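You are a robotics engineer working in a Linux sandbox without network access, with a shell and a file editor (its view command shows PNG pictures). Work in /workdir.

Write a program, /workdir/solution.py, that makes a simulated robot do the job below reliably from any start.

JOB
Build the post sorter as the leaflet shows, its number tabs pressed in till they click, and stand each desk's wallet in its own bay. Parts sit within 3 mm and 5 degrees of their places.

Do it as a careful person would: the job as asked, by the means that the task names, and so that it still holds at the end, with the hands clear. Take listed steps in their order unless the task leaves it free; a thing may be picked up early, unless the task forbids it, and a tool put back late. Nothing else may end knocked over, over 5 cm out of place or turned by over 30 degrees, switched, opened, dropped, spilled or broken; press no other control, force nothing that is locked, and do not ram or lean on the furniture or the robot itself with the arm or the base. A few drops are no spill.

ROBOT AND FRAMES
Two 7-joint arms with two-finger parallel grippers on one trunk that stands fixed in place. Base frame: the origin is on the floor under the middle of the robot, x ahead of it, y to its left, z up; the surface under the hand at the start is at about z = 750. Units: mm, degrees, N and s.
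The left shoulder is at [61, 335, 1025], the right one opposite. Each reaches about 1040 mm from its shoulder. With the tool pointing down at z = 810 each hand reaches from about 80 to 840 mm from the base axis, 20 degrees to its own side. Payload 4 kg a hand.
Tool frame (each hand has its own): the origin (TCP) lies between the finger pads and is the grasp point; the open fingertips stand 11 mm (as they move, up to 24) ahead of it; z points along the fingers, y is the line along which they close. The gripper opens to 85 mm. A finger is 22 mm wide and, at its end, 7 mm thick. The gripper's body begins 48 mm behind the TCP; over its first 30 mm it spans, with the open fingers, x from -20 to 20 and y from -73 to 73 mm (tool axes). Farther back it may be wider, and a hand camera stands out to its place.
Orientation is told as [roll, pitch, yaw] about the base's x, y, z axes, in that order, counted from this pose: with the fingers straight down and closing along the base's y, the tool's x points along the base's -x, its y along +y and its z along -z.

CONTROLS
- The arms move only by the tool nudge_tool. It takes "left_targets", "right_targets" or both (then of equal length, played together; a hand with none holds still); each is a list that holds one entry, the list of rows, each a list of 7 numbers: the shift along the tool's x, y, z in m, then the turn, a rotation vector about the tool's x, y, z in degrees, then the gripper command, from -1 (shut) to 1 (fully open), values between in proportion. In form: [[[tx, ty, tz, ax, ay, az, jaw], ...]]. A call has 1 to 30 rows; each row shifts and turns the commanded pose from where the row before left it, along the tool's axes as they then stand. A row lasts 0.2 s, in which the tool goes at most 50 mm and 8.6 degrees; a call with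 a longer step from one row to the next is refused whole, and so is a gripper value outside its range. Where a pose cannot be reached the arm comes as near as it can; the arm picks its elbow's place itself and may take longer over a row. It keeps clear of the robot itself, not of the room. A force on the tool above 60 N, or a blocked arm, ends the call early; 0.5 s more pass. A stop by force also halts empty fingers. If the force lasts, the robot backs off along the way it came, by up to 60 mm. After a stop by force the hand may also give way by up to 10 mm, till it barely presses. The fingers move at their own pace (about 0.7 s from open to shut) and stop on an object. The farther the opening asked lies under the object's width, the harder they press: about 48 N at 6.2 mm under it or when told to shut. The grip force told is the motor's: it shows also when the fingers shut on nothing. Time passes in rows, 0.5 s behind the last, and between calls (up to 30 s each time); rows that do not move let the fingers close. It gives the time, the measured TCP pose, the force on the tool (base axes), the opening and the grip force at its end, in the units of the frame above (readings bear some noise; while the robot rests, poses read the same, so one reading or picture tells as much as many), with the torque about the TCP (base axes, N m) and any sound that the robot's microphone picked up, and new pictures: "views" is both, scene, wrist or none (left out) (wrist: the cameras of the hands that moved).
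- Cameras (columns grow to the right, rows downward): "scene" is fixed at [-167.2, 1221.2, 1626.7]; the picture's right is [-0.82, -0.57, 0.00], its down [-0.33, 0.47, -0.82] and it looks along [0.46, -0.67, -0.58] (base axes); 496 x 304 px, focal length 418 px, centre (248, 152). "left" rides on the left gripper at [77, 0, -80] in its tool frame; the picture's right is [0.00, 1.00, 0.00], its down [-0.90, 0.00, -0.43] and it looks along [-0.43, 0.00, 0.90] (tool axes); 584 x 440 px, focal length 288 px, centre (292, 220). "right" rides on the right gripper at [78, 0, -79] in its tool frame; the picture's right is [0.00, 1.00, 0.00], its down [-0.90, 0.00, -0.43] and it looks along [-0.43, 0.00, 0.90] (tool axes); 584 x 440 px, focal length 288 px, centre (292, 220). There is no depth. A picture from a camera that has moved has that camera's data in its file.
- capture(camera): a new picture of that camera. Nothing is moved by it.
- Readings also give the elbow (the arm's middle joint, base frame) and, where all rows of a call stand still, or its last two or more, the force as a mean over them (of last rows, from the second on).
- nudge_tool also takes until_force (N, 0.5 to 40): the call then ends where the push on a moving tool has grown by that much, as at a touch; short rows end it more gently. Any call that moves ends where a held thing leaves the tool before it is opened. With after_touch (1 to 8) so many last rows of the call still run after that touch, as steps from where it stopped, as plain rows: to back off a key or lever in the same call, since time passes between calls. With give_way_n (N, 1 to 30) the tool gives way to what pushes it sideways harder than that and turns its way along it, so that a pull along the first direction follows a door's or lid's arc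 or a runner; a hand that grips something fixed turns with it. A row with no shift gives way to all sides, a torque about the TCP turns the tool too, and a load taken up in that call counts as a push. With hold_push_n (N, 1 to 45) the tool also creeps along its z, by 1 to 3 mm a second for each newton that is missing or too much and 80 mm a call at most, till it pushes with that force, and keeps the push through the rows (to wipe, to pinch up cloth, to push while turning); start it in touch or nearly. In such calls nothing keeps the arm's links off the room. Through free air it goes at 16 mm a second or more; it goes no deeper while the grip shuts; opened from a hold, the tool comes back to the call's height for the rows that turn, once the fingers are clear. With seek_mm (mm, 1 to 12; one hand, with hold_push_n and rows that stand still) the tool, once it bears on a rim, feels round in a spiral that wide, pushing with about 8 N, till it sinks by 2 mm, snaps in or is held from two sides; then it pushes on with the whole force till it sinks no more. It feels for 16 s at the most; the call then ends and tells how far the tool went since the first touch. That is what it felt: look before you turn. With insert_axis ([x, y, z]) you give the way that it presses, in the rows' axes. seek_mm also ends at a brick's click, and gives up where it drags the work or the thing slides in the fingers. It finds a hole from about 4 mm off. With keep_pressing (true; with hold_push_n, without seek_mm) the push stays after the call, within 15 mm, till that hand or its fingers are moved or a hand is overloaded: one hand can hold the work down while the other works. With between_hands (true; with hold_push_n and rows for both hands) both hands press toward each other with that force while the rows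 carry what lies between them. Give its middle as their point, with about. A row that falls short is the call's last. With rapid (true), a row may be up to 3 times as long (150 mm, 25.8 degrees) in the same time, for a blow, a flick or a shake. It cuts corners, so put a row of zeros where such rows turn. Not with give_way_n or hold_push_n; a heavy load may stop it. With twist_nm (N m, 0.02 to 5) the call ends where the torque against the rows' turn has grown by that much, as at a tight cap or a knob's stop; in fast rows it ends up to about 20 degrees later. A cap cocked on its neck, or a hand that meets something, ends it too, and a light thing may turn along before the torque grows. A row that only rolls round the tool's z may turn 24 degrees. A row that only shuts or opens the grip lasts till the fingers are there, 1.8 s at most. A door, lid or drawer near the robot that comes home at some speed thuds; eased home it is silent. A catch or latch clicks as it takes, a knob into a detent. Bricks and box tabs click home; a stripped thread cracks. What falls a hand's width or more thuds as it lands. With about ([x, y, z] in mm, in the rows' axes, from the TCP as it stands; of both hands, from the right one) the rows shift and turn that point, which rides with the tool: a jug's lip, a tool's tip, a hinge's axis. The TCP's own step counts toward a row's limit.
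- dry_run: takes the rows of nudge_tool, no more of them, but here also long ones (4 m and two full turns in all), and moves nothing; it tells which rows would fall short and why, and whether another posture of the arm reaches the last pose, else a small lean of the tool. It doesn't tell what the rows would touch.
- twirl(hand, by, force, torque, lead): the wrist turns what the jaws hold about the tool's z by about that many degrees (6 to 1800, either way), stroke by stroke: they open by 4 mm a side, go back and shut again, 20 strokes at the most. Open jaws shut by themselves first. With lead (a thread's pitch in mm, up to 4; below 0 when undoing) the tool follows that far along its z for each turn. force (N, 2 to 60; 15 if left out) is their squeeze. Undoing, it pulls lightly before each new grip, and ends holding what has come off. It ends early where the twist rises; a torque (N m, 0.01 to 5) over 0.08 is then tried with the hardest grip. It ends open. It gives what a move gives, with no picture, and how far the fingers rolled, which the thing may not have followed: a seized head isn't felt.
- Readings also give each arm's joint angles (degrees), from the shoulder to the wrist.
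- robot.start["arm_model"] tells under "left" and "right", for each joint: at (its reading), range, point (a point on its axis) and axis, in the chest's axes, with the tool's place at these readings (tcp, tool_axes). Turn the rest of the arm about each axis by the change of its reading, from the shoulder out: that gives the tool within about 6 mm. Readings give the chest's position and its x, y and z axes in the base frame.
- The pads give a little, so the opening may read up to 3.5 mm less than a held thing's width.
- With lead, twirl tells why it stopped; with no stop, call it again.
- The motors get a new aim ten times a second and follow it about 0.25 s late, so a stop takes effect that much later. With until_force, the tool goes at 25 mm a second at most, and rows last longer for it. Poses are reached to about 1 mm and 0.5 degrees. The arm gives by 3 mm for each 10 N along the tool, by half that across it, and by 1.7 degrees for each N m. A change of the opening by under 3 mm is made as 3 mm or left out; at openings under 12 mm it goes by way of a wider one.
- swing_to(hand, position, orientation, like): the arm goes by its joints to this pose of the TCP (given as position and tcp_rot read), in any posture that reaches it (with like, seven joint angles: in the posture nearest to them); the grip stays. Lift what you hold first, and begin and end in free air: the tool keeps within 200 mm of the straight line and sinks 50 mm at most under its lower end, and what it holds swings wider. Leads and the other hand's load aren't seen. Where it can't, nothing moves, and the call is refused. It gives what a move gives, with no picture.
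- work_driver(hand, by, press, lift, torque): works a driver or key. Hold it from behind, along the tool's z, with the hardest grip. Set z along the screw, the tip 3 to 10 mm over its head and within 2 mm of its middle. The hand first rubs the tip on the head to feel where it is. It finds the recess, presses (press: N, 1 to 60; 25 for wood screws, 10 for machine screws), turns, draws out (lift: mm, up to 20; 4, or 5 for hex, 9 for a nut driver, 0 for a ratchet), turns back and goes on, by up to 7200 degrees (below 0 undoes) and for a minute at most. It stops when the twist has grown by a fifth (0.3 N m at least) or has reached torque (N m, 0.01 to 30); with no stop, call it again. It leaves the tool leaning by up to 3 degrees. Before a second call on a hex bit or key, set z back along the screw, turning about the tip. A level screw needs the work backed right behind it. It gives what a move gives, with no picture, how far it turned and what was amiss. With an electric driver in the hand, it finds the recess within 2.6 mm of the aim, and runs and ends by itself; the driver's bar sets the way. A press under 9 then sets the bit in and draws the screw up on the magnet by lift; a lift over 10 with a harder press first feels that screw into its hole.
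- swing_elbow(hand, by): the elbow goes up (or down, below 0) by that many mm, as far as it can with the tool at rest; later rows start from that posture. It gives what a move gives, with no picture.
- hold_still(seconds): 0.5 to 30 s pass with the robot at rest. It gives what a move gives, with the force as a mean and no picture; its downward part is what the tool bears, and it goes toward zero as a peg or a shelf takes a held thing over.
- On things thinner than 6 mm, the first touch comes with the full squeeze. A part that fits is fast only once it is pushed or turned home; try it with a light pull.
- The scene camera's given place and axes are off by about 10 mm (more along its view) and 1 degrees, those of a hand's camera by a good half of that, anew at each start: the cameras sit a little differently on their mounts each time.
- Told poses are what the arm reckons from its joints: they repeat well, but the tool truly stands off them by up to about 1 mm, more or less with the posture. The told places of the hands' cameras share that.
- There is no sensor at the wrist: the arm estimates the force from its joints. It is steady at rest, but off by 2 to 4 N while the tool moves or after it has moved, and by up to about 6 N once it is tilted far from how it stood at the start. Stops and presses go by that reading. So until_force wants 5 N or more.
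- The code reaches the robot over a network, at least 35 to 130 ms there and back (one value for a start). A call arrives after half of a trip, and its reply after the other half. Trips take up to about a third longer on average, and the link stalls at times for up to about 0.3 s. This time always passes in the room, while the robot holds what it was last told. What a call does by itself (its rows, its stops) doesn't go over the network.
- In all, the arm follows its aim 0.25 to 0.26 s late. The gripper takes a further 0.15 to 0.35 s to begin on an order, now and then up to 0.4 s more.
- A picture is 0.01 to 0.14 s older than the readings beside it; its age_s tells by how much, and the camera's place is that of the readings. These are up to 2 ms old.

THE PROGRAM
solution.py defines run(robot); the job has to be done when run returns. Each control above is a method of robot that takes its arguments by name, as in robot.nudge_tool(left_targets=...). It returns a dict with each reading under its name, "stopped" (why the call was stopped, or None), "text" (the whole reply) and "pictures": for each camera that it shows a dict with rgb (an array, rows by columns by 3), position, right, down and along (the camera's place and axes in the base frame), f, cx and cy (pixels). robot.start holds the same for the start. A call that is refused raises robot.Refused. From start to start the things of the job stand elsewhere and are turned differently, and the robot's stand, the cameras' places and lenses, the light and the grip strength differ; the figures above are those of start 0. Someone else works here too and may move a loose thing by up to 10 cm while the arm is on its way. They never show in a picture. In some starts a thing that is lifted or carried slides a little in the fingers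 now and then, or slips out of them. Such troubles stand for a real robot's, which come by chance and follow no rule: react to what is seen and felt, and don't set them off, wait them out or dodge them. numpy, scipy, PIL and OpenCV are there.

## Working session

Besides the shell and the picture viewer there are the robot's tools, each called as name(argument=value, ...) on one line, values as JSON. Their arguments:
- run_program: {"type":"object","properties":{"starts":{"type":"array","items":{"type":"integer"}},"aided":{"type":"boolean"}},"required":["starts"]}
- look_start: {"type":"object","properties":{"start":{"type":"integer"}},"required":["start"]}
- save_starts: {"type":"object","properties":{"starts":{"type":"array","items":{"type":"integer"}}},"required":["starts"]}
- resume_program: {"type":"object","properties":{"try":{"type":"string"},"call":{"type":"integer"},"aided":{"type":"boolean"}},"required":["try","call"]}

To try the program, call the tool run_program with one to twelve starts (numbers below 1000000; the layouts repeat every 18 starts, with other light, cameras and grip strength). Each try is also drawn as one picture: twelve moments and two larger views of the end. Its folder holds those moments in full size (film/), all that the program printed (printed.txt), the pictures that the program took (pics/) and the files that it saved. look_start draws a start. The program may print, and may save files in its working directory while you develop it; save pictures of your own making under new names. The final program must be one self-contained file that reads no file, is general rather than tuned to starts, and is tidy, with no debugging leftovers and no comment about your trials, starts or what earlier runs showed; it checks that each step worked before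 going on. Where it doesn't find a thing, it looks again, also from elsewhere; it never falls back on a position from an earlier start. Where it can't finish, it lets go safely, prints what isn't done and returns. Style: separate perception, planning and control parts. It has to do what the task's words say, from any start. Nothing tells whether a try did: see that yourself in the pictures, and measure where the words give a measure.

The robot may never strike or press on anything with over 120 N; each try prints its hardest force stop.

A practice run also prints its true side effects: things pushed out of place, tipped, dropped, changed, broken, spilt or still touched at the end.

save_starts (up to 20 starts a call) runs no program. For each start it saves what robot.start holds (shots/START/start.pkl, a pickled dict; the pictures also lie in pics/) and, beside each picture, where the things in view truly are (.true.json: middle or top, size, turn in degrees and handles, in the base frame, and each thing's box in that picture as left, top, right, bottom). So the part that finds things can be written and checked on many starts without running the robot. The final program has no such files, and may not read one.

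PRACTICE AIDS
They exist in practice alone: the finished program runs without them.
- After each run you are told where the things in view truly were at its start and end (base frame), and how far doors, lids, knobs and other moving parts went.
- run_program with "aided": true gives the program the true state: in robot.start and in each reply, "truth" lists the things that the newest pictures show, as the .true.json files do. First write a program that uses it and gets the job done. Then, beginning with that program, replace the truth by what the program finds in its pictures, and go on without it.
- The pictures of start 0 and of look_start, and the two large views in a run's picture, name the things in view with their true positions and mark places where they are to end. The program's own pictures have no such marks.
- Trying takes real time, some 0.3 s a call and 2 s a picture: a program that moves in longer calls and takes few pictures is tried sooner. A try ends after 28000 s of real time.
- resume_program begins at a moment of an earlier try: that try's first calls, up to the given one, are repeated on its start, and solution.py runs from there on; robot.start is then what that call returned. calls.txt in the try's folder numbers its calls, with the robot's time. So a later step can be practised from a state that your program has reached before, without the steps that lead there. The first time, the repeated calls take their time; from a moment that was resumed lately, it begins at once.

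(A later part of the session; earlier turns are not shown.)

run_program(starts=[0,1,2,3,4,5,6,7,8], aided=true)

```text
start 0: the program ran to its end; ended at 102 s after 68 calls; force stops 0; side effects: none; picture: runs/011_start0/film.png
truly, at the start (base frame, mm): sorter base middle [463.0, 272.0, 766.0], turned -96.0 degrees; bay divider middle [543.0, 659.0, 809.0], turned -109.0 degrees; end wall middle [532.0, 628.0, 809.0], turned -109.0 degrees; bay divider middle [521.0, 597.0, 809.0], turned -109.0 degrees; bay divider middle [510.0, 566.0, 809.0], turned -109.0 degrees; end wall middle [500.0, 534.0, 809.0], turned -109.0 degrees; bay divider middle [489.0, 503.0, 809.0], turned -109.0 degrees; bay divider middle [478.0, 472.0, 809.0], turned -109.0 degrees; comb rail middle [305.0, 543.0, 763.0], turned -91.0 degrees; red post wallet middle [518.0, -39.0, 811.0], turned -93.0 degrees; orange post wallet middle [514.0, -115.0, 811.0], turned -93.0 degrees; yellow post wallet middle [525.0, 75.0, 811.0], turned -93.0 degrees; green post wallet middle [516.0, -77.0, 811.0], turned -93.0 degrees; blue post wallet middle [522.0, 37.0, 811.0], turned -93.0 degrees; purple post wallet middle [520.0, -1.0, 811.0], turned -93.0 degrees; red number tab middle [435.0, -204.0, 757.0], turned -156.0 degrees
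truly, at the end (base frame, mm): sorter base middle [463.0, 272.0, 766.0], turned -96.0 degrees; bay divider middle [543.0, 659.0, 809.0], turned -109.0 degrees; end wall middle [532.0, 628.0, 809.0], turned -109.0 degrees; bay divider middle [521.0, 597.0, 809.0], turned -109.0 degrees; bay divider middle [510.0, 566.0, 809.0], turned -109.0 degrees; end wall middle [500.0, 534.0, 809.0], turned -109.0 degrees; bay divider middle [489.0, 503.0, 809.0], turned -109.0 degrees; bay divider middle [478.0, 472.0, 809.0], turned -109.0 degrees; comb rail middle [305.0, 543.0, 763.0], turned -91.0 degrees; red post wallet middle [518.0, -39.0, 811.0], turned -93.0 degrees; orange post wallet middle [514.0, -115.0, 811.0], turned -93.0 degrees; yellow post wallet middle [525.0, 75.0, 811.0], turned -93.0 degrees; green post wallet middle [516.0, -77.0, 811.0], turned -93.0 degrees; blue post wallet middle [522.0, 37.0, 811.0], turned -93.0 degrees; purple post wallet middle [520.0, -1.0, 811.0], turned -93.0 degrees; red number tab middle [435.0, -204.0, 757.0], turned -156.0 degrees

start 1: the program ran to its end; ended at 102 s after 67 calls; force stops 0; side effects: none; picture: runs/011_start1/film.png
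truly, at the start (base frame, mm): sorter base middle [590.0, 360.0, 766.0], turned -86.0 degrees; bay divider middle [590.0, 787.0, 809.0], turned -111.0 degrees; end wall middle [578.0, 756.0, 809.0], turned -111.0 degrees; bay divider middle [566.0, 726.0, 809.0], turned -111.0 degrees; bay divider middle [554.0, 695.0, 809.0], turned -111.0 degrees; end wall middle [542.0, 664.0, 809.0], turned -111.0 degrees; bay divider middle [530.0, 634.0, 809.0], turned -111.0 degrees; bay divider middle [518.0, 603.0, 809.0], turned -111.0 degrees; comb rail middle [351.0, 635.0, 763.0], turned -97.0 degrees; red post wallet middle [611.0, 56.0, 811.0], turned -88.0 degrees; orange post wallet middle [613.0, -20.0, 811.0], turned -88.0 degrees; yellow post wallet middle [608.0, 170.0, 811.0], turned -88.0 degrees; green post wallet middle [612.0, 18.0, 811.0], turned -88.0 degrees; blue post wallet middle [609.0, 132.0, 811.0], turned -88.0 degrees; purple post wallet middle [610.0, 94.0, 811.0], turned -88.0 degrees; red number tab middle [381.0, 16.0, 757.0], turned -95.0 degrees
truly, at the end (base frame, mm): sorter base middle [590.0, 360.0, 766.0], turned -86.0 degrees; bay divider middle [590.0, 787.0, 809.0], turned -111.0 degrees; end wall middle [578.0, 756.0, 809.0], turned -111.0 degrees; bay divider middle [566.0, 726.0, 809.0], turned -111.0 degrees; bay divider middle [554.0, 695.0, 809.0], turned -111.0 degrees; end wall middle [542.0, 664.0, 809.0], turned -111.0 degrees; bay divider middle [530.0, 634.0, 809.0], turned -111.0 degrees; bay divider middle [518.0, 603.0, 809.0], turned -111.0 degrees; comb rail middle [351.0, 635.0, 763.0], turned -97.0 degrees; red post wallet middle [611.0, 56.0, 811.0], turned -88.0 degrees; orange post wallet middle [613.0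, -20.0, 811.0], turned -88.0 degrees; yellow post wallet middle [608.0, 170.0, 811.0], turned -88.0 degrees; green post wallet middle [612.0, 18.0, 811.0], turned -88.0 degrees; blue post wallet middle [609.0, 132.0, 811.0], turned -88.0 degrees; purple post wallet middle [610.0, 94.0, 811.0], turned -88.0 degrees; red number tab middle [381.0, 16.0, 757.0], turned -95.0 degrees

start 2: the program ran to its end; ended at 106 s after 68 calls; force stops 0; side effects: none; picture: runs/011_start2/film.png
truly, at the start (base frame, mm): sorter base middle [415.0, 464.0, 766.0], turned -87.0 degrees; bay divider middle [383.0, 908.0, 809.0], turned -85.0 degrees; end wall middle [385.0, 875.0, 809.0], turned -85.0 degrees; bay divider middle [388.0, 842.0, 809.0], turned -85.0 degrees; bay divider middle [391.0, 809.0, 809.0], turned -85.0 degrees; end wall middle [393.0, 776.0, 809.0], turned -85.0 degrees; bay divider middle [396.0, 743.0, 809.0], turned -85.0 degrees; bay divider middle [399.0, 710.0, 809.0], turned -85.0 degrees; comb rail middle [224.0, 741.0, 763.0], turned 94.0 degrees; red post wallet middle [519.0, 150.0, 811.0], turned -79.0 degrees; orange post wallet middle [534.0, 76.0, 811.0], turned -79.0 degrees; yellow post wallet middle [497.0, 262.0, 811.0], turned -79.0 degrees; green post wallet middle [526.0, 113.0, 811.0], turned -79.0 degrees; blue post wallet middle [504.0, 225.0, 811.0], turned -79.0 degrees; purple post wallet middle [512.0, 188.0, 811.0], turned -79.0 degrees; red number tab middle [493.0, -2.0, 757.0], turned -146.0 degrees
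truly, at the end (base frame, mm): sorter base middle [415.0, 464.0, 766.0], turned -87.0 degrees; bay divider middle [383.0, 908.0, 809.0], turned -85.0 degrees; end wall middle [385.0, 875.0, 809.0], turned -85.0 degrees; bay divider middle [388.0, 842.0, 809.0], turned -85.0 degrees; bay divider middle [391.0, 809.0, 809.0], turned -85.0 degrees; end wall middle [393.0, 776.0, 809.0], turned -85.0 degrees; bay divider middle [396.0, 743.0, 809.0], turned -85.0 degrees; bay divider middle [399.0, 710.0, 809.0], turned -85.0 degrees; comb rail middle [224.0, 741.0, 763.0], turned 94.0 degrees; red post wallet middle [519.0, 150.0, 811.0], turned -79.0 degrees; orange post wallet middle [534.0, 76.0, 811.0], turned -79.0 degrees; yellow post wallet middle [497.0, 262.0, 811.0], turned -79.0 degrees; green post wallet middle [526.0, 113.0, 811.0], turned -79.0 degrees; blue post wallet middle [504.0, 225.0, 811.0], turned -79.0 degrees; purple post wallet middle [512.0, 188.0, 811.0], turned -79.0 degrees; orange number tab middle [313.0, 7.0, 757.0], turned -81.0 degrees

start 3: the program ran to its end; ended at 109 s after 68 calls; force stops 0; side effects: none; picture: runs/011_start3/film.png
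truly, at the start (base frame, mm): sorter base middle [531.0, 320.0, 766.0], turned -84.0 degrees; bay divider middle [529.0, 760.0, 809.0], turned -67.0 degrees; end wall middle [542.0, 730.0, 809.0], turned -67.0 degrees; bay divider middle [555.0, 700.0, 809.0], turned -67.0 degrees; bay divider middle [568.0, 669.0, 809.0], turned -67.0 degrees; end wall middle [581.0, 639.0, 809.0], turned -67.0 degrees; bay divider middle [594.0, 609.0, 809.0], turned -67.0 degrees; bay divider middle [607.0, 579.0, 809.0], turned -67.0 degrees; comb rail middle [393.0, 644.0, 763.0], turned 91.0 degrees; red post wallet middle [622.0, 22.0, 811.0], turned -91.0 degrees; orange post wallet middle [620.0, -54.0, 811.0], turned -91.0 degrees; yellow post wallet middle [624.0, 136.0, 811.0], turned -91.0 degrees; green post wallet middle [621.0, -16.0, 811.0], turned -91.0 degrees; blue post wallet middle [623.0, 98.0, 811.0], turned -91.0 degrees; purple post wallet middle [622.0, 60.0, 811.0], turned -91.0 degrees; red number tab middle [328.0, 167.0, 757.0], turned 128.0 degrees
truly, at the end (base frame, mm): sorter base middle [531.0, 320.0, 766.0], turned -84.0 degrees; bay divider middle [529.0, 760.0, 809.0], turned -67.0 degrees; end wall middle [542.0, 730.0, 809.0], turned -67.0 degrees; bay divider middle [555.0, 700.0, 809.0], turned -67.0 degrees; bay divider middle [568.0, 669.0, 809.0], turned -67.0 degrees; end wall middle [581.0, 639.0, 809.0], turned -67.0 degrees; bay divider middle [594.0, 609.0, 809.0], turned -67.0 degrees; bay divider middle [607.0, 579.0, 809.0], turned -67.0 degrees; comb rail middle [393.0, 644.0, 763.0], turned 91.0 degrees; red post wallet middle [622.0, 22.0, 811.0], turned -91.0 degrees; orange post wallet middle [620.0, -54.0, 811.0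], turned -91.0 degrees; yellow post wallet middle [624.0, 136.0, 811.0], turned -91.0 degrees; green post wallet middle [621.0, -16.0, 811.0], turned -91.0 degrees; blue post wallet middle [623.0, 98.0, 811.0], turned -91.0 degrees; purple post wallet middle [622.0, 60.0, 811.0], turned -91.0 degrees; red number tab middle [328.0, 167.0, 757.0], turned 128.0 degrees

start 4: the program ran to its end; ended at 103 s after 68 calls; force stops 0; side effects: none; picture: runs/011_start4/film.png
truly, at the start (base frame, mm): sorter base middle [629.0, 325.0, 766.0], turned 2.0 degrees; bay divider middle [603.0, 694.0, 809.0], turned -92.0 degrees; end wall middle [602.0, 661.0, 809.0], turned -92.0 degrees; bay divider middle [601.0, 629.0, 809.0], turned -92.0 degrees; bay divider middle [600.0, 596.0, 809.0], turned -92.0 degrees; end wall middle [599.0, 563.0, 809.0], turned -92.0 degrees; bay divider middle [598.0, 530.0, 809.0], turned -92.0 degrees; bay divider middle [597.0, 497.0, 809.0], turned -92.0 degrees; comb rail middle [406.0, 594.0, 763.0], turned -90.0 degrees; red post wallet middle [707.0, -44.0, 811.0], turned -92.0 degrees; orange post wallet middle [705.0, -120.0, 811.0], turned -92.0 degrees; yellow post wallet middle [712.0, 70.0, 811.0], turned -92.0 degrees; green post wallet middle [706.0, -82.0, 811.0], turned -92.0 degrees; blue post wallet middle [710.0, 32.0, 811.0], turned -92.0 degrees; purple post wallet middle [709.0, -6.0, 811.0], turned -92.0 degrees; red number tab middle [510.0, -101.0, 757.0], turned -166.0 degrees
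truly, at the end (base frame, mm): sorter base middle [629.0, 325.0, 766.0], turned 2.0 degrees; bay divider middle [603.0, 694.0, 809.0], turned -92.0 degrees; end wall middle [602.0, 661.0, 809.0], turned -92.0 degrees; bay divider middle [601.0, 629.0, 809.0], turned -92.0 degrees; bay divider middle [600.0, 596.0, 809.0], turned -92.0 degrees; end wall middle [599.0, 563.0, 809.0], turned -92.0 degrees; bay divider middle [598.0, 530.0, 809.0], turned -92.0 degrees; bay divider middle [597.0, 497.0, 809.0], turned -92.0 degrees; comb rail middle [406.0, 594.0, 763.0], turned -90.0 degrees; red post wallet middle [707.0, -44.0, 811.0], turned -92.0 degrees; orange post wallet middle [705.0, -120.0, 811.0], turned -92.0 degrees; yellow post wallet middle [712.0, 70.0, 811.0], turned -92.0 degrees; green post wallet middle [706.0, -82.0, 811.0], turned -92.0 degrees; blue post wallet middle [710.0, 32.0, 811.0], turned -92.0 degrees; purple post wallet middle [709.0, -6.0, 811.0], turned -92.0 degrees; red number tab middle [510.0, -101.0, 757.0], turned -166.0 degrees

start 5: the program ran to its end; ended at 105 s after 67 calls; force stops 0; side effects: none; picture: runs/011_start5/film.png
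truly, at the start (base frame, mm): sorter base middle [481.0, 229.0, 766.0], turned -95.0 degrees; bay divider middle [561.0, 635.0, 809.0], turned -84.0 degrees; end wall middle [564.0, 602.0, 809.0], turned -84.0 degrees; bay divider middle [568.0, 569.0, 809.0], turned -84.0 degrees; bay divider middle [571.0, 536.0, 809.0], turned -84.0 degrees; end wall middle [575.0, 503.0, 809.0], turned -84.0 degrees; bay divider middle [578.0, 470.0, 809.0], turned -84.0 degrees; bay divider middle [581.0, 438.0, 809.0], turned -84.0 degrees; comb rail middle [392.0, 570.0, 763.0], turned -82.0 degrees; red post wallet middle [565.0, -133.0, 811.0], turned -111.0 degrees; orange post wallet middle [538.0, -204.0, 811.0], turned -111.0 degrees; yellow post wallet middle [605.0, -26.0, 811.0], turned -111.0 degrees; green post wallet middle [551.0, -168.0, 811.0], turned -111.0 degrees; blue post wallet middle [592.0, -62.0, 811.0], turned -111.0 degrees; purple post wallet middle [578.0, -97.0, 811.0], turned -111.0 degrees; red number tab middle [274.0, -48.0, 757.0], turned -61.0 degrees
truly, at the end (base frame, mm): sorter base middle [481.0, 229.0, 766.0], turned -95.0 degrees; bay divider middle [561.0, 635.0, 809.0], turned -84.0 degrees; end wall middle [564.0, 602.0, 809.0], turned -84.0 degrees; bay divider middle [568.0, 569.0, 809.0], turned -84.0 degrees; bay divider middle [571.0, 536.0, 809.0], turned -84.0 degrees; end wall middle [575.0, 503.0, 809.0], turned -84.0 degrees; bay divider middle [578.0, 470.0, 809.0], turned -84.0 degrees; bay divider middle [581.0, 438.0, 809.0], turned -84.0 degrees; comb rail middle [392.0, 570.0, 763.0], turned -82.0 degrees; red post wallet middle [565.0, -133.0, 811.0], turned -111.0 degrees; orange post wallet middle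 [538.0, -204.0, 811.0], turned -111.0 degrees; yellow post wallet middle [605.0, -26.0, 811.0], turned -111.0 degrees; green post wallet middle [551.0, -168.0, 811.0], turned -111.0 degrees; blue post wallet middle [592.0, -62.0, 811.0], turned -111.0 degrees; purple post wallet middle [578.0, -97.0, 811.0], turned -111.0 degrees; red number tab middle [274.0, -48.0, 757.0], turned -61.0 degrees

start 6: the program ran to its end; ended at 107 s after 67 calls; force stops 0; side effects: none; picture: runs/011_start6/film.png
truly, at the start (base frame, mm): sorter base middle [457.0, 282.0, 766.0], turned -79.0 degrees; bay divider middle [462.0, 734.0, 809.0], turned -91.0 degrees; end wall middle [461.0, 701.0, 809.0], turned -91.0 degrees; bay divider middle [461.0, 668.0, 809.0], turned -91.0 degrees; bay divider middle [460.0, 635.0, 809.0], turned -91.0 degrees; end wall middle [459.0, 602.0, 809.0], turned -91.0 degrees; bay divider middle [458.0, 569.0, 809.0], turned -91.0 degrees; bay divider middle [457.0, 536.0, 809.0], turned -91.0 degrees; comb rail middle [283.0, 623.0, 763.0], turned -99.0 degrees; red post wallet middle [507.0, -29.0, 811.0], turned -88.0 degrees; orange post wallet middle [510.0, -105.0, 811.0], turned -88.0 degrees; yellow post wallet middle [502.0, 85.0, 811.0], turned -88.0 degrees; green post wallet middle [508.0, -67.0, 811.0], turned -88.0 degrees; blue post wallet middle [504.0, 47.0, 811.0], turned -88.0 degrees; purple post wallet middle [505.0, 9.0, 811.0], turned -88.0 degrees; red number tab middle [281.0, 145.0, 757.0], turned -132.0 degrees
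truly, at the end (base frame, mm): sorter base middle [457.0, 282.0, 766.0], turned -79.0 degrees; bay divider middle [462.0, 734.0, 809.0], turned -91.0 degrees; end wall middle [461.0, 701.0, 809.0], turned -91.0 degrees; bay divider middle [461.0, 668.0, 809.0], turned -91.0 degrees; bay divider middle [460.0, 635.0, 809.0], turned -91.0 degrees; end wall middle [459.0, 602.0, 809.0], turned -91.0 degrees; bay divider middle [458.0, 569.0, 809.0], turned -91.0 degrees; bay divider middle [457.0, 536.0, 809.0], turned -91.0 degrees; comb rail middle [283.0, 623.0, 763.0], turned -99.0 degrees; red post wallet middle [507.0, -29.0, 811.0], turned -88.0 degrees; orange post wallet middle [510.0, -105.0, 811.0], turned -88.0 degrees; yellow post wallet middle [502.0, 85.0, 811.0], turned -88.0 degrees; green post wallet middle [508.0, -67.0, 811.0], turned -88.0 degrees; blue post wallet middle [504.0, 47.0, 811.0], turned -88.0 degrees; purple post wallet middle [505.0, 9.0, 811.0], turned -88.0 degrees; red number tab middle [281.0, 145.0, 757.0], turned -132.0 degrees

start 7: the program ran to its end; ended at 103 s after 68 calls; force stops 0; side effects: none; picture: runs/011_start7/film.png
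truly, at the start (base frame, mm): sorter base middle [465.0, 349.0, 766.0], turned 9.0 degrees; bay divider middle [506.0, 755.0, 809.0], turned -68.0 degrees; end wall middle [518.0, 724.0, 809.0], turned -68.0 degrees; bay divider middle [530.0, 694.0, 809.0], turned -68.0 degrees; bay divider middle [543.0, 663.0, 809.0], turned -68.0 degrees; end wall middle [555.0, 632.0, 809.0], turned -68.0 degrees; bay divider middle [567.0, 602.0, 809.0], turned -68.0 degrees; bay divider middle [580.0, 571.0, 809.0], turned -68.0 degrees; comb rail middle [359.0, 660.0, 763.0], turned -94.0 degrees; red post wallet middle [675.0, 32.0, 811.0], turned -90.0 degrees; orange post wallet middle [675.0, -44.0, 811.0], turned -90.0 degrees; yellow post wallet middle [674.0, 146.0, 811.0], turned -90.0 degrees; green post wallet middle [675.0, -6.0, 811.0], turned -90.0 degrees; blue post wallet middle [674.0, 108.0, 811.0], turned -90.0 degrees; purple post wallet middle [674.0, 70.0, 811.0], turned -90.0 degrees; red number tab middle [404.0, -110.0, 757.0], turned -148.0 degrees
truly, at the end (base frame, mm): sorter base middle [465.0, 349.0, 766.0], turned 9.0 degrees; bay divider middle [506.0, 755.0, 809.0], turned -68.0 degrees; end wall middle [518.0, 724.0, 809.0], turned -68.0 degrees; bay divider middle [530.0, 694.0, 809.0], turned -68.0 degrees; bay divider middle [543.0, 663.0, 809.0], turned -68.0 degrees; end wall middle [555.0, 632.0, 809.0], turned -68.0 degrees; bay divider middle [567.0, 602.0, 809.0], turned -68.0 degrees; bay divider middle [580.0, 571.0, 809.0], turned -68.0 degrees; comb rail middle [359.0, 660.0, 763.0], turned -94.0 degrees; red post wallet middle [675.0, 32.0, 811.0], turned -90.0 degrees; orange post wallet middle [675.0, -44.0, 811.0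], turned -90.0 degrees; yellow post wallet middle [674.0, 146.0, 811.0], turned -90.0 degrees; green post wallet middle [675.0, -6.0, 811.0], turned -90.0 degrees; blue post wallet middle [674.0, 108.0, 811.0], turned -90.0 degrees; purple post wallet middle [674.0, 70.0, 811.0], turned -90.0 degrees; red number tab middle [404.0, -110.0, 757.0], turned -148.0 degrees

start 8: the program ran to its end; ended at 105 s after 67 calls; force stops 0; side effects: none; picture: runs/011_start8/film.png
truly, at the start (base frame, mm): sorter base middle [471.0, 239.0, 766.0], turned -90.0 degrees; bay divider middle [517.0, 649.0, 809.0], turned -94.0 degrees; end wall middle [514.0, 616.0, 809.0], turned -94.0 degrees; bay divider middle [511.0, 583.0, 809.0], turned -94.0 degrees; bay divider middle [509.0, 550.0, 809.0], turned -94.0 degrees; end wall middle [506.0, 518.0, 809.0], turned -94.0 degrees; bay divider middle [504.0, 485.0, 809.0], turned -94.0 degrees; bay divider middle [501.0, 452.0, 809.0], turned -94.0 degrees; comb rail middle [350.0, 541.0, 763.0], turned -81.0 degrees; red post wallet middle [567.0, -84.0, 811.0], turned -76.0 degrees; orange post wallet middle [585.0, -158.0, 811.0], turned -76.0 degrees; yellow post wallet middle [539.0, 26.0, 811.0], turned -76.0 degrees; green post wallet middle [576.0, -121.0, 811.0], turned -76.0 degrees; blue post wallet middle [548.0, -11.0, 811.0], turned -76.0 degrees; purple post wallet middle [557.0, -48.0, 811.0], turned -76.0 degrees; red number tab middle [307.0, 154.0, 757.0], turned 161.0 degrees
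truly, at the end (base frame, mm): sorter base middle [471.0, 239.0, 766.0], turned -90.0 degrees; bay divider middle [517.0, 649.0, 809.0], turned -94.0 degrees; end wall middle [514.0, 616.0, 809.0], turned -94.0 degrees; bay divider middle [511.0, 583.0, 809.0], turned -94.0 degrees; bay divider middle [509.0, 550.0, 809.0], turned -94.0 degrees; end wall middle [506.0, 518.0, 809.0], turned -94.0 degrees; bay divider middle [504.0, 485.0, 809.0], turned -94.0 degrees; bay divider middle [501.0, 452.0, 809.0], turned -94.0 degrees; comb rail middle [350.0, 541.0, 763.0], turned -81.0 degrees; red post wallet middle [567.0, -84.0, 811.0], turned -76.0 degrees; orange post wallet middle [585.0, -158.0, 811.0], turned -76.0 degrees; yellow post wallet middle [539.0, 26.0, 811.0], turned -76.0 degrees; green post wallet middle [576.0, -121.0, 811.0], turned -76.0 degrees; blue post wallet middle [548.0, -11.0, 811.0], turned -76.0 degrees; purple post wallet middle [557.0, -48.0, 811.0], turned -76.0 degrees; red number tab middle [307.0, 154.0, 757.0], turned 161.0 degrees
```

```bash
cd /workdir; ls; ls src dev runs; cat build.sh
```

```text
build.sh
dev
pics
runs
shots
solution.py
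src
start0
v
dev:
d1.py
d2.py
d3.py
d4.py
ef.py
kit0.py
mont.py
sol.py
tile.py
x_survey.py

runs:
002_start1
003_start0
004_start0
005_start0
006_start0
007_start0
008_start0
009_start0
010_start0
011_start0
011_start1
011_start2
011_start3
011_start4
011_start5
011_start6
011_start7
011_start8

src:
00_head.py
30_kinematics.py
40_control.py
#!/bin/bash
cd /workdir; python3 - "$@" <<'P'
import sys,glob
parts=[open(f).read().strip('\n') for f in sorted(glob.glob('/workdir/src/*.py'))]
open('/workdir/dev/sol.py','w').write('\n\n\n'.join(parts)+'\n')
parts+=[open(f).read().strip('\n') for f in sys.argv[1:]]
open('/workdir/solution.py','w').write('\n\n\n'.join(parts)+'\n')
P
python3 -c "import ast;ast.parse(open('/workdir/solution.py').read())"
```

```bash
cd /workdir; cat src/00_head.py src/30_kinematics.py src/40_control.py
```

```text
"""Builds the post sorter as its leaflet shows and stands the wallets in their bays.

The left hand does the work with its own camera; the right hand is parked.
Parts of this file: geometry, the things' shapes, perception, planning, control, the job.
Units are mm, degrees and N. A pose is a 4 x 4 matrix.
"""
import itertools
from dataclasses import dataclass, field

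import cv2
import numpy as np
from scipy import ndimage
from scipy.optimize import least_squares
from scipy.spatial.transform import Rotation


class Trouble(Exception):
    """A step did not work out."""


# ======================================================================================
# Geometry
# ======================================================================================

def shift(x=0.0, y=0.0, z=0.0):
    pose = np.eye(4)
    pose[:3, 3] = x, y, z
    return pose


def turn(x=0.0, y=0.0, z=0.0):
    """The turn by a rotation vector."""
    pose = np.eye(4)
    pose[:3, :3] = cv2.Rodrigues(np.radians([x, y, z]))[0]
    return pose


def place(x, y, z, yaw):
    return shift(x, y, z) @ turn(z=yaw)


def nudge(step):
    """The pose for six numbers: a shift and a rotation vector."""
    return shift(*step[:3]) @ turn(*step[3:6])


def step_of(pose):
    """The six numbers of a pose: the inverse of nudge."""
    return np.r_[pose[:3, 3], Rotation.from_matrix(pose[:3, :3]).as_rotvec(degrees=True)]


def inverse(pose):
    back = np.eye(4)
    back[:3, :3] = pose[:3, :3].T
    back[:3, 3] = -pose[:3, :3].T @ pose[:3, 3]
    return back


def apply(pose, points):
    return np.asarray(points, float) @ pose[:3, :3].T + pose[:3, 3]


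def wrap(angle, period=360.0):
    return (angle + period / 2) % period - period / 2


def yaw_of(pose):
    """The twist of a pose about the vertical."""
    return np.degrees(np.arctan2(pose[1, 0] - pose[0, 1], pose[0, 0] + pose[1, 1]))


def distance(a, b):
    return float(np.linalg.norm(a[:3, 3] - b[:3, 3]))


def angle_between(a, b):
    return float(np.linalg.norm(step_of(inverse(a) @ b)[3:]))


def at_height(pose, z):
    return shift(z=z - pose[2, 3]) @ pose


DOWN = np.diag([-1.0, 1.0, -1.0, 1.0])  # the tool with its fingers straight down


@dataclass
class Box:
    pose: np.ndarray
    half: np.ndarray

    @staticmethod
    def spanning(x, y, z):
        low, high = np.sort([x, y, z], axis=1).T.astype(float)
        return Box(shift(*(low + high) / 2), (high - low) / 2)

    def moved(self, pose):
        return Box(pose @ self.pose, self.half)

    def grown(self, by):
        return Box(self.pose, self.half + by)

    def gap_to(self, points):
        """Signed distance of points from the box."""
        out = np.abs(apply(inverse(self.pose), points)) - self.half
        return np.linalg.norm(np.maximum(out, 0), axis=-1) + np.minimum(out.max(-1), 0)

    def hides(self, eye, points):
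        """Which points lie behind the box as seen from eye."""
        back = inverse(self.pose)
        start = apply(back, eye)
        ray = apply(back, points) - start
        ray[np.abs(ray) < 1e-9] = 1e-9
        a, b = (-self.half - start) / ray, (self.half - start) / ray
        enter, leave = np.minimum(a, b).max(-1), np.maximum(a, b).min(-1)
        return (enter < leave) & (enter < 1) & (leave > 0)

    def skin(self, spacing):
        """Points all over the box's surface."""
        axes = [np.linspace(-h, h, int(np.ceil(2 * h / spacing)) + 1) for h in self.half]
        grid = np.stack(np.meshgrid(*axes), -1).reshape(-1, 3)
        return apply(self.pose, grid[(np.abs(grid) >= self.half - 1e-6).any(1)])


def moved(boxes, pose):
    return [box.moved(pose) for box in boxes]
# ======================================================================================
# Planning: the arm's joints and the tool's paths
# ======================================================================================

def line(start, goal, laps=0, mm=40.0, degrees=8.0):
    """Poses along the straight way, the yaw going round by so many extra laps."""
    yaws = [yaw_of(pose @ DOWN) for pose in (start, goal)]
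    leans = [step_of(turn(z=-yaw) @ pose @ DOWN)[3:] for yaw, pose in zip(yaws, (start, goal))]
    swing = wrap(yaws[1] - yaws[0]) + 360 * laps
    turning = abs(swing) + np.linalg.norm(leans[1] - leans[0])
    count = int(np.ceil(max(distance(start, goal) / mm, turning / degrees, 1e-6)))
    shares = np.arange(1, count + 1) / count
    if count > 3:  # start and end gently
        speeds = np.r_[0.35, 0.7, np.ones(count - 2), 0.7, 0.35]
        shares = np.cumsum(speeds) / speeds.sum()
    return [place(*(start[:3, 3] + s * (goal[:3, 3] - start[:3, 3])), yaws[0] + s * swing)
            @ turn(*(leans[0] + s * (leans[1] - leans[0]))) @ DOWN for s in shares]


class Kinematics:
    """Foretells how the joints will move along a path of the tool."""

    def __init__(self, start, side):
        model = start["arm_model"][side]
        chest = shift(*start["chest position"])
        self.rest = np.array(model["at"], float)
        self.limits = np.array(model["range"], float)
        self.points = apply(chest, model["point"])
        self.axes = np.array(model["axis"], float)
        self.tool = chest @ shift(*model["tcp"])
        self.tool[:3, :3] = Rotation.from_matrix(np.array(model["tool_axes"]).T).as_matrix()

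    def forward(self, joints):
        """The tool's pose and its Jacobian (m and rad per rad)."""
        pose, points, axes = np.eye(4), [], []
        for point, axis, angle in zip(self.points, self.axes, joints - self.rest):
            points.append(apply(pose, point))
            axes.append(pose[:3, :3] @ axis)
            hinge = turn(*(axis * angle))
            hinge[:3, 3] = point - hinge[:3, :3] @ point
            pose = pose @ hinge
        pose = pose @ self.tool
        levers = (pose[:3, 3] - np.array(points)) / 1000
        return pose, np.c_[np.cross(axes, levers), axes].T

    def follow(self, joints, path):
        """The joints at the path's end, and the least room (degrees) to a limit on the way."""
        joints, room = np.array(joints, float), np.inf
        for goal in path:
            for _ in range(8):
                pose, jacobian = self.forward(joints)
                spin = cv2.Rodrigues(goal[:3, :3] @ pose[:3, :3].T)[0].ravel()
                miss = np.r_[(goal[:3, 3] - pose[:3, 3]) / 1000, spin]
                if np.abs(miss).max() < 0.002:
                    break
                damped = jacobian @ jacobian.T + 1e-4 * np.eye(6)
                joints += np.degrees(jacobian.T @ np.linalg.solve(damped, miss))
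            else:
                return joints, -np.inf
            spare = np.minimum(joints - self.limits[:, 0], self.limits[:, 1] - joints)
            spare[3] = min(spare[3], joints[3] - 15)  # a stretched arm moves badly
            room = min(room, spare.min())
        return joints, room

    def best_line(self, joints, start, goal):
        """The way round to goal that leaves the joints the most room: path, end joints, room."""
        best = None
        for laps in (0, -1, 1):
            path = line(start, goal, laps)
            if laps and len(path) > 54:
                continue
            end, room = self.follow(joints, path[1::2] + path[-1:])
            wrist_room = self.limits[6, 1] - abs(end[6])
            worth = min(room, 10) + 0.1 * min(wrist_room, 30) - 0.5 * abs(laps)
            if best is None or worth > best[0]:
                best = worth, path, end, room
            if worth >= 12.5:
                break
        return best[1:]
# ======================================================================================
# Control
# ======================================================================================

class Arm:
    """One arm: keeps track of the commanded pose and turns poses into rows."""

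    def __init__(self, robot, side):
        self.robot, self.side = robot, side
        self.kinematics = Kinematics(robot.start, side)
        self.reading = robot.start
        self.aim = self.pose
        self.jaw = 1.0
        self.mount = np.eye(4)  # from the camera's told pose to its true one

    def _read(self, name):
        return np.array(self.reading[f"{self.side}_{name}"], float)

    @property
    def pose(self):
        pose = shift(*self._read("position"))
        pose[:3, :3] = Rotation.from_euler("xyz", self._read("tcp_rot"), degrees=True).as_matrix()
        return pose @ DOWN

    @property
    def joints(self):
        return self._read("joint angles")

    @property
    def force(self):
        return self._read("wrist_force")

    @property
    def width(self):
        return float(self._read("width"))

    def _rows(self, path):
        rows, last = [], self.aim
        for pose in path:
            step = step_of(inverse(last) @ pose)
            rows.append([*map(float, step[:3] / 1000), *map(float, step[3:]), self.jaw])
            last = pose
        return rows

    def play(self, path, **options):
        """Goes through the poses; returns why the move was stopped, or None."""
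        for first in range(0, len(path), 30):
            part = path[first:first + 30]
            before = self.aim
            targets = {f"{self.side}_targets": [self._rows(part)]}
            self.reading = self.robot.nudge_tool(**targets, **options)
            self.aim = part[-1]
            if self.reading["stopped"] or "hold_push_n" in options:
                self.aim = self._aim_after_stop(before, part[-1])
                return self.reading["stopped"]
        return None

    def _aim_after_stop(self, start, goal):
        """A stopped move leaves the aim on its line, as far along as the tool got."""
        way = goal[:3, 3] - start[:3, 3]
        along = (self.pose[:3, 3] - start[:3, 3]) @ way / max(way @ way, 1e-6)
        aim = shift(*(along * way)) @ start
        near = distance(aim, self.pose) < 3 and angle_between(aim, self.pose) < 1.5
        return aim if near else self.pose

    def move(self, goal, mm=40.0):
        """A straight move through free air."""
        self._free_move(line(self.aim, goal, mm=mm))

    def swing(self, goal):
        """A straight move through free air that turns the way round that the wrist allows."""
        self._free_move(self.kinematics.best_line(self.joints, self.aim, goal)[0])

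    def _free_move(self, path):
        stopped = self.play(path)
        if stopped or distance(self.pose, self.aim) > 6 or angle_between(self.pose, self.aim) > 3:
            self.aim = self.pose
            raise Trouble(f"the {self.side} arm did not get there: {stopped or 'out of reach'}")

    def travel(self, goal, height):
        """Up to height, across, and down to goal."""
        top = max(height, min(self.aim[2, 3], goal[2, 3]))
        if self.aim[2, 3] < top - 1:
            self.move(at_height(self.aim, top))
        self.swing(at_height(goal, max(top, goal[2, 3])))
        if goal[2, 3] < top:
            self.move(goal)

    def feel(self, goal, force, mm=4.0):
        """A slow straight move that ends at a touch; tells whether there was one."""
        return self.play(line(self.aim, goal, mm=mm), until_force=force) is not None

    def grip(self, width):
        self.jaw = float(np.clip(2 * width / 85 - 1, -1, 1))
        self.play([self.aim])

    def look(self):
        """A picture from the hand's camera, with the arm at rest."""
        self.play([self.aim])
        picture = self.robot.capture(camera=self.side)["pictures"][self.side]
        return View(picture, self.pose, self.width, self.mount)
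```

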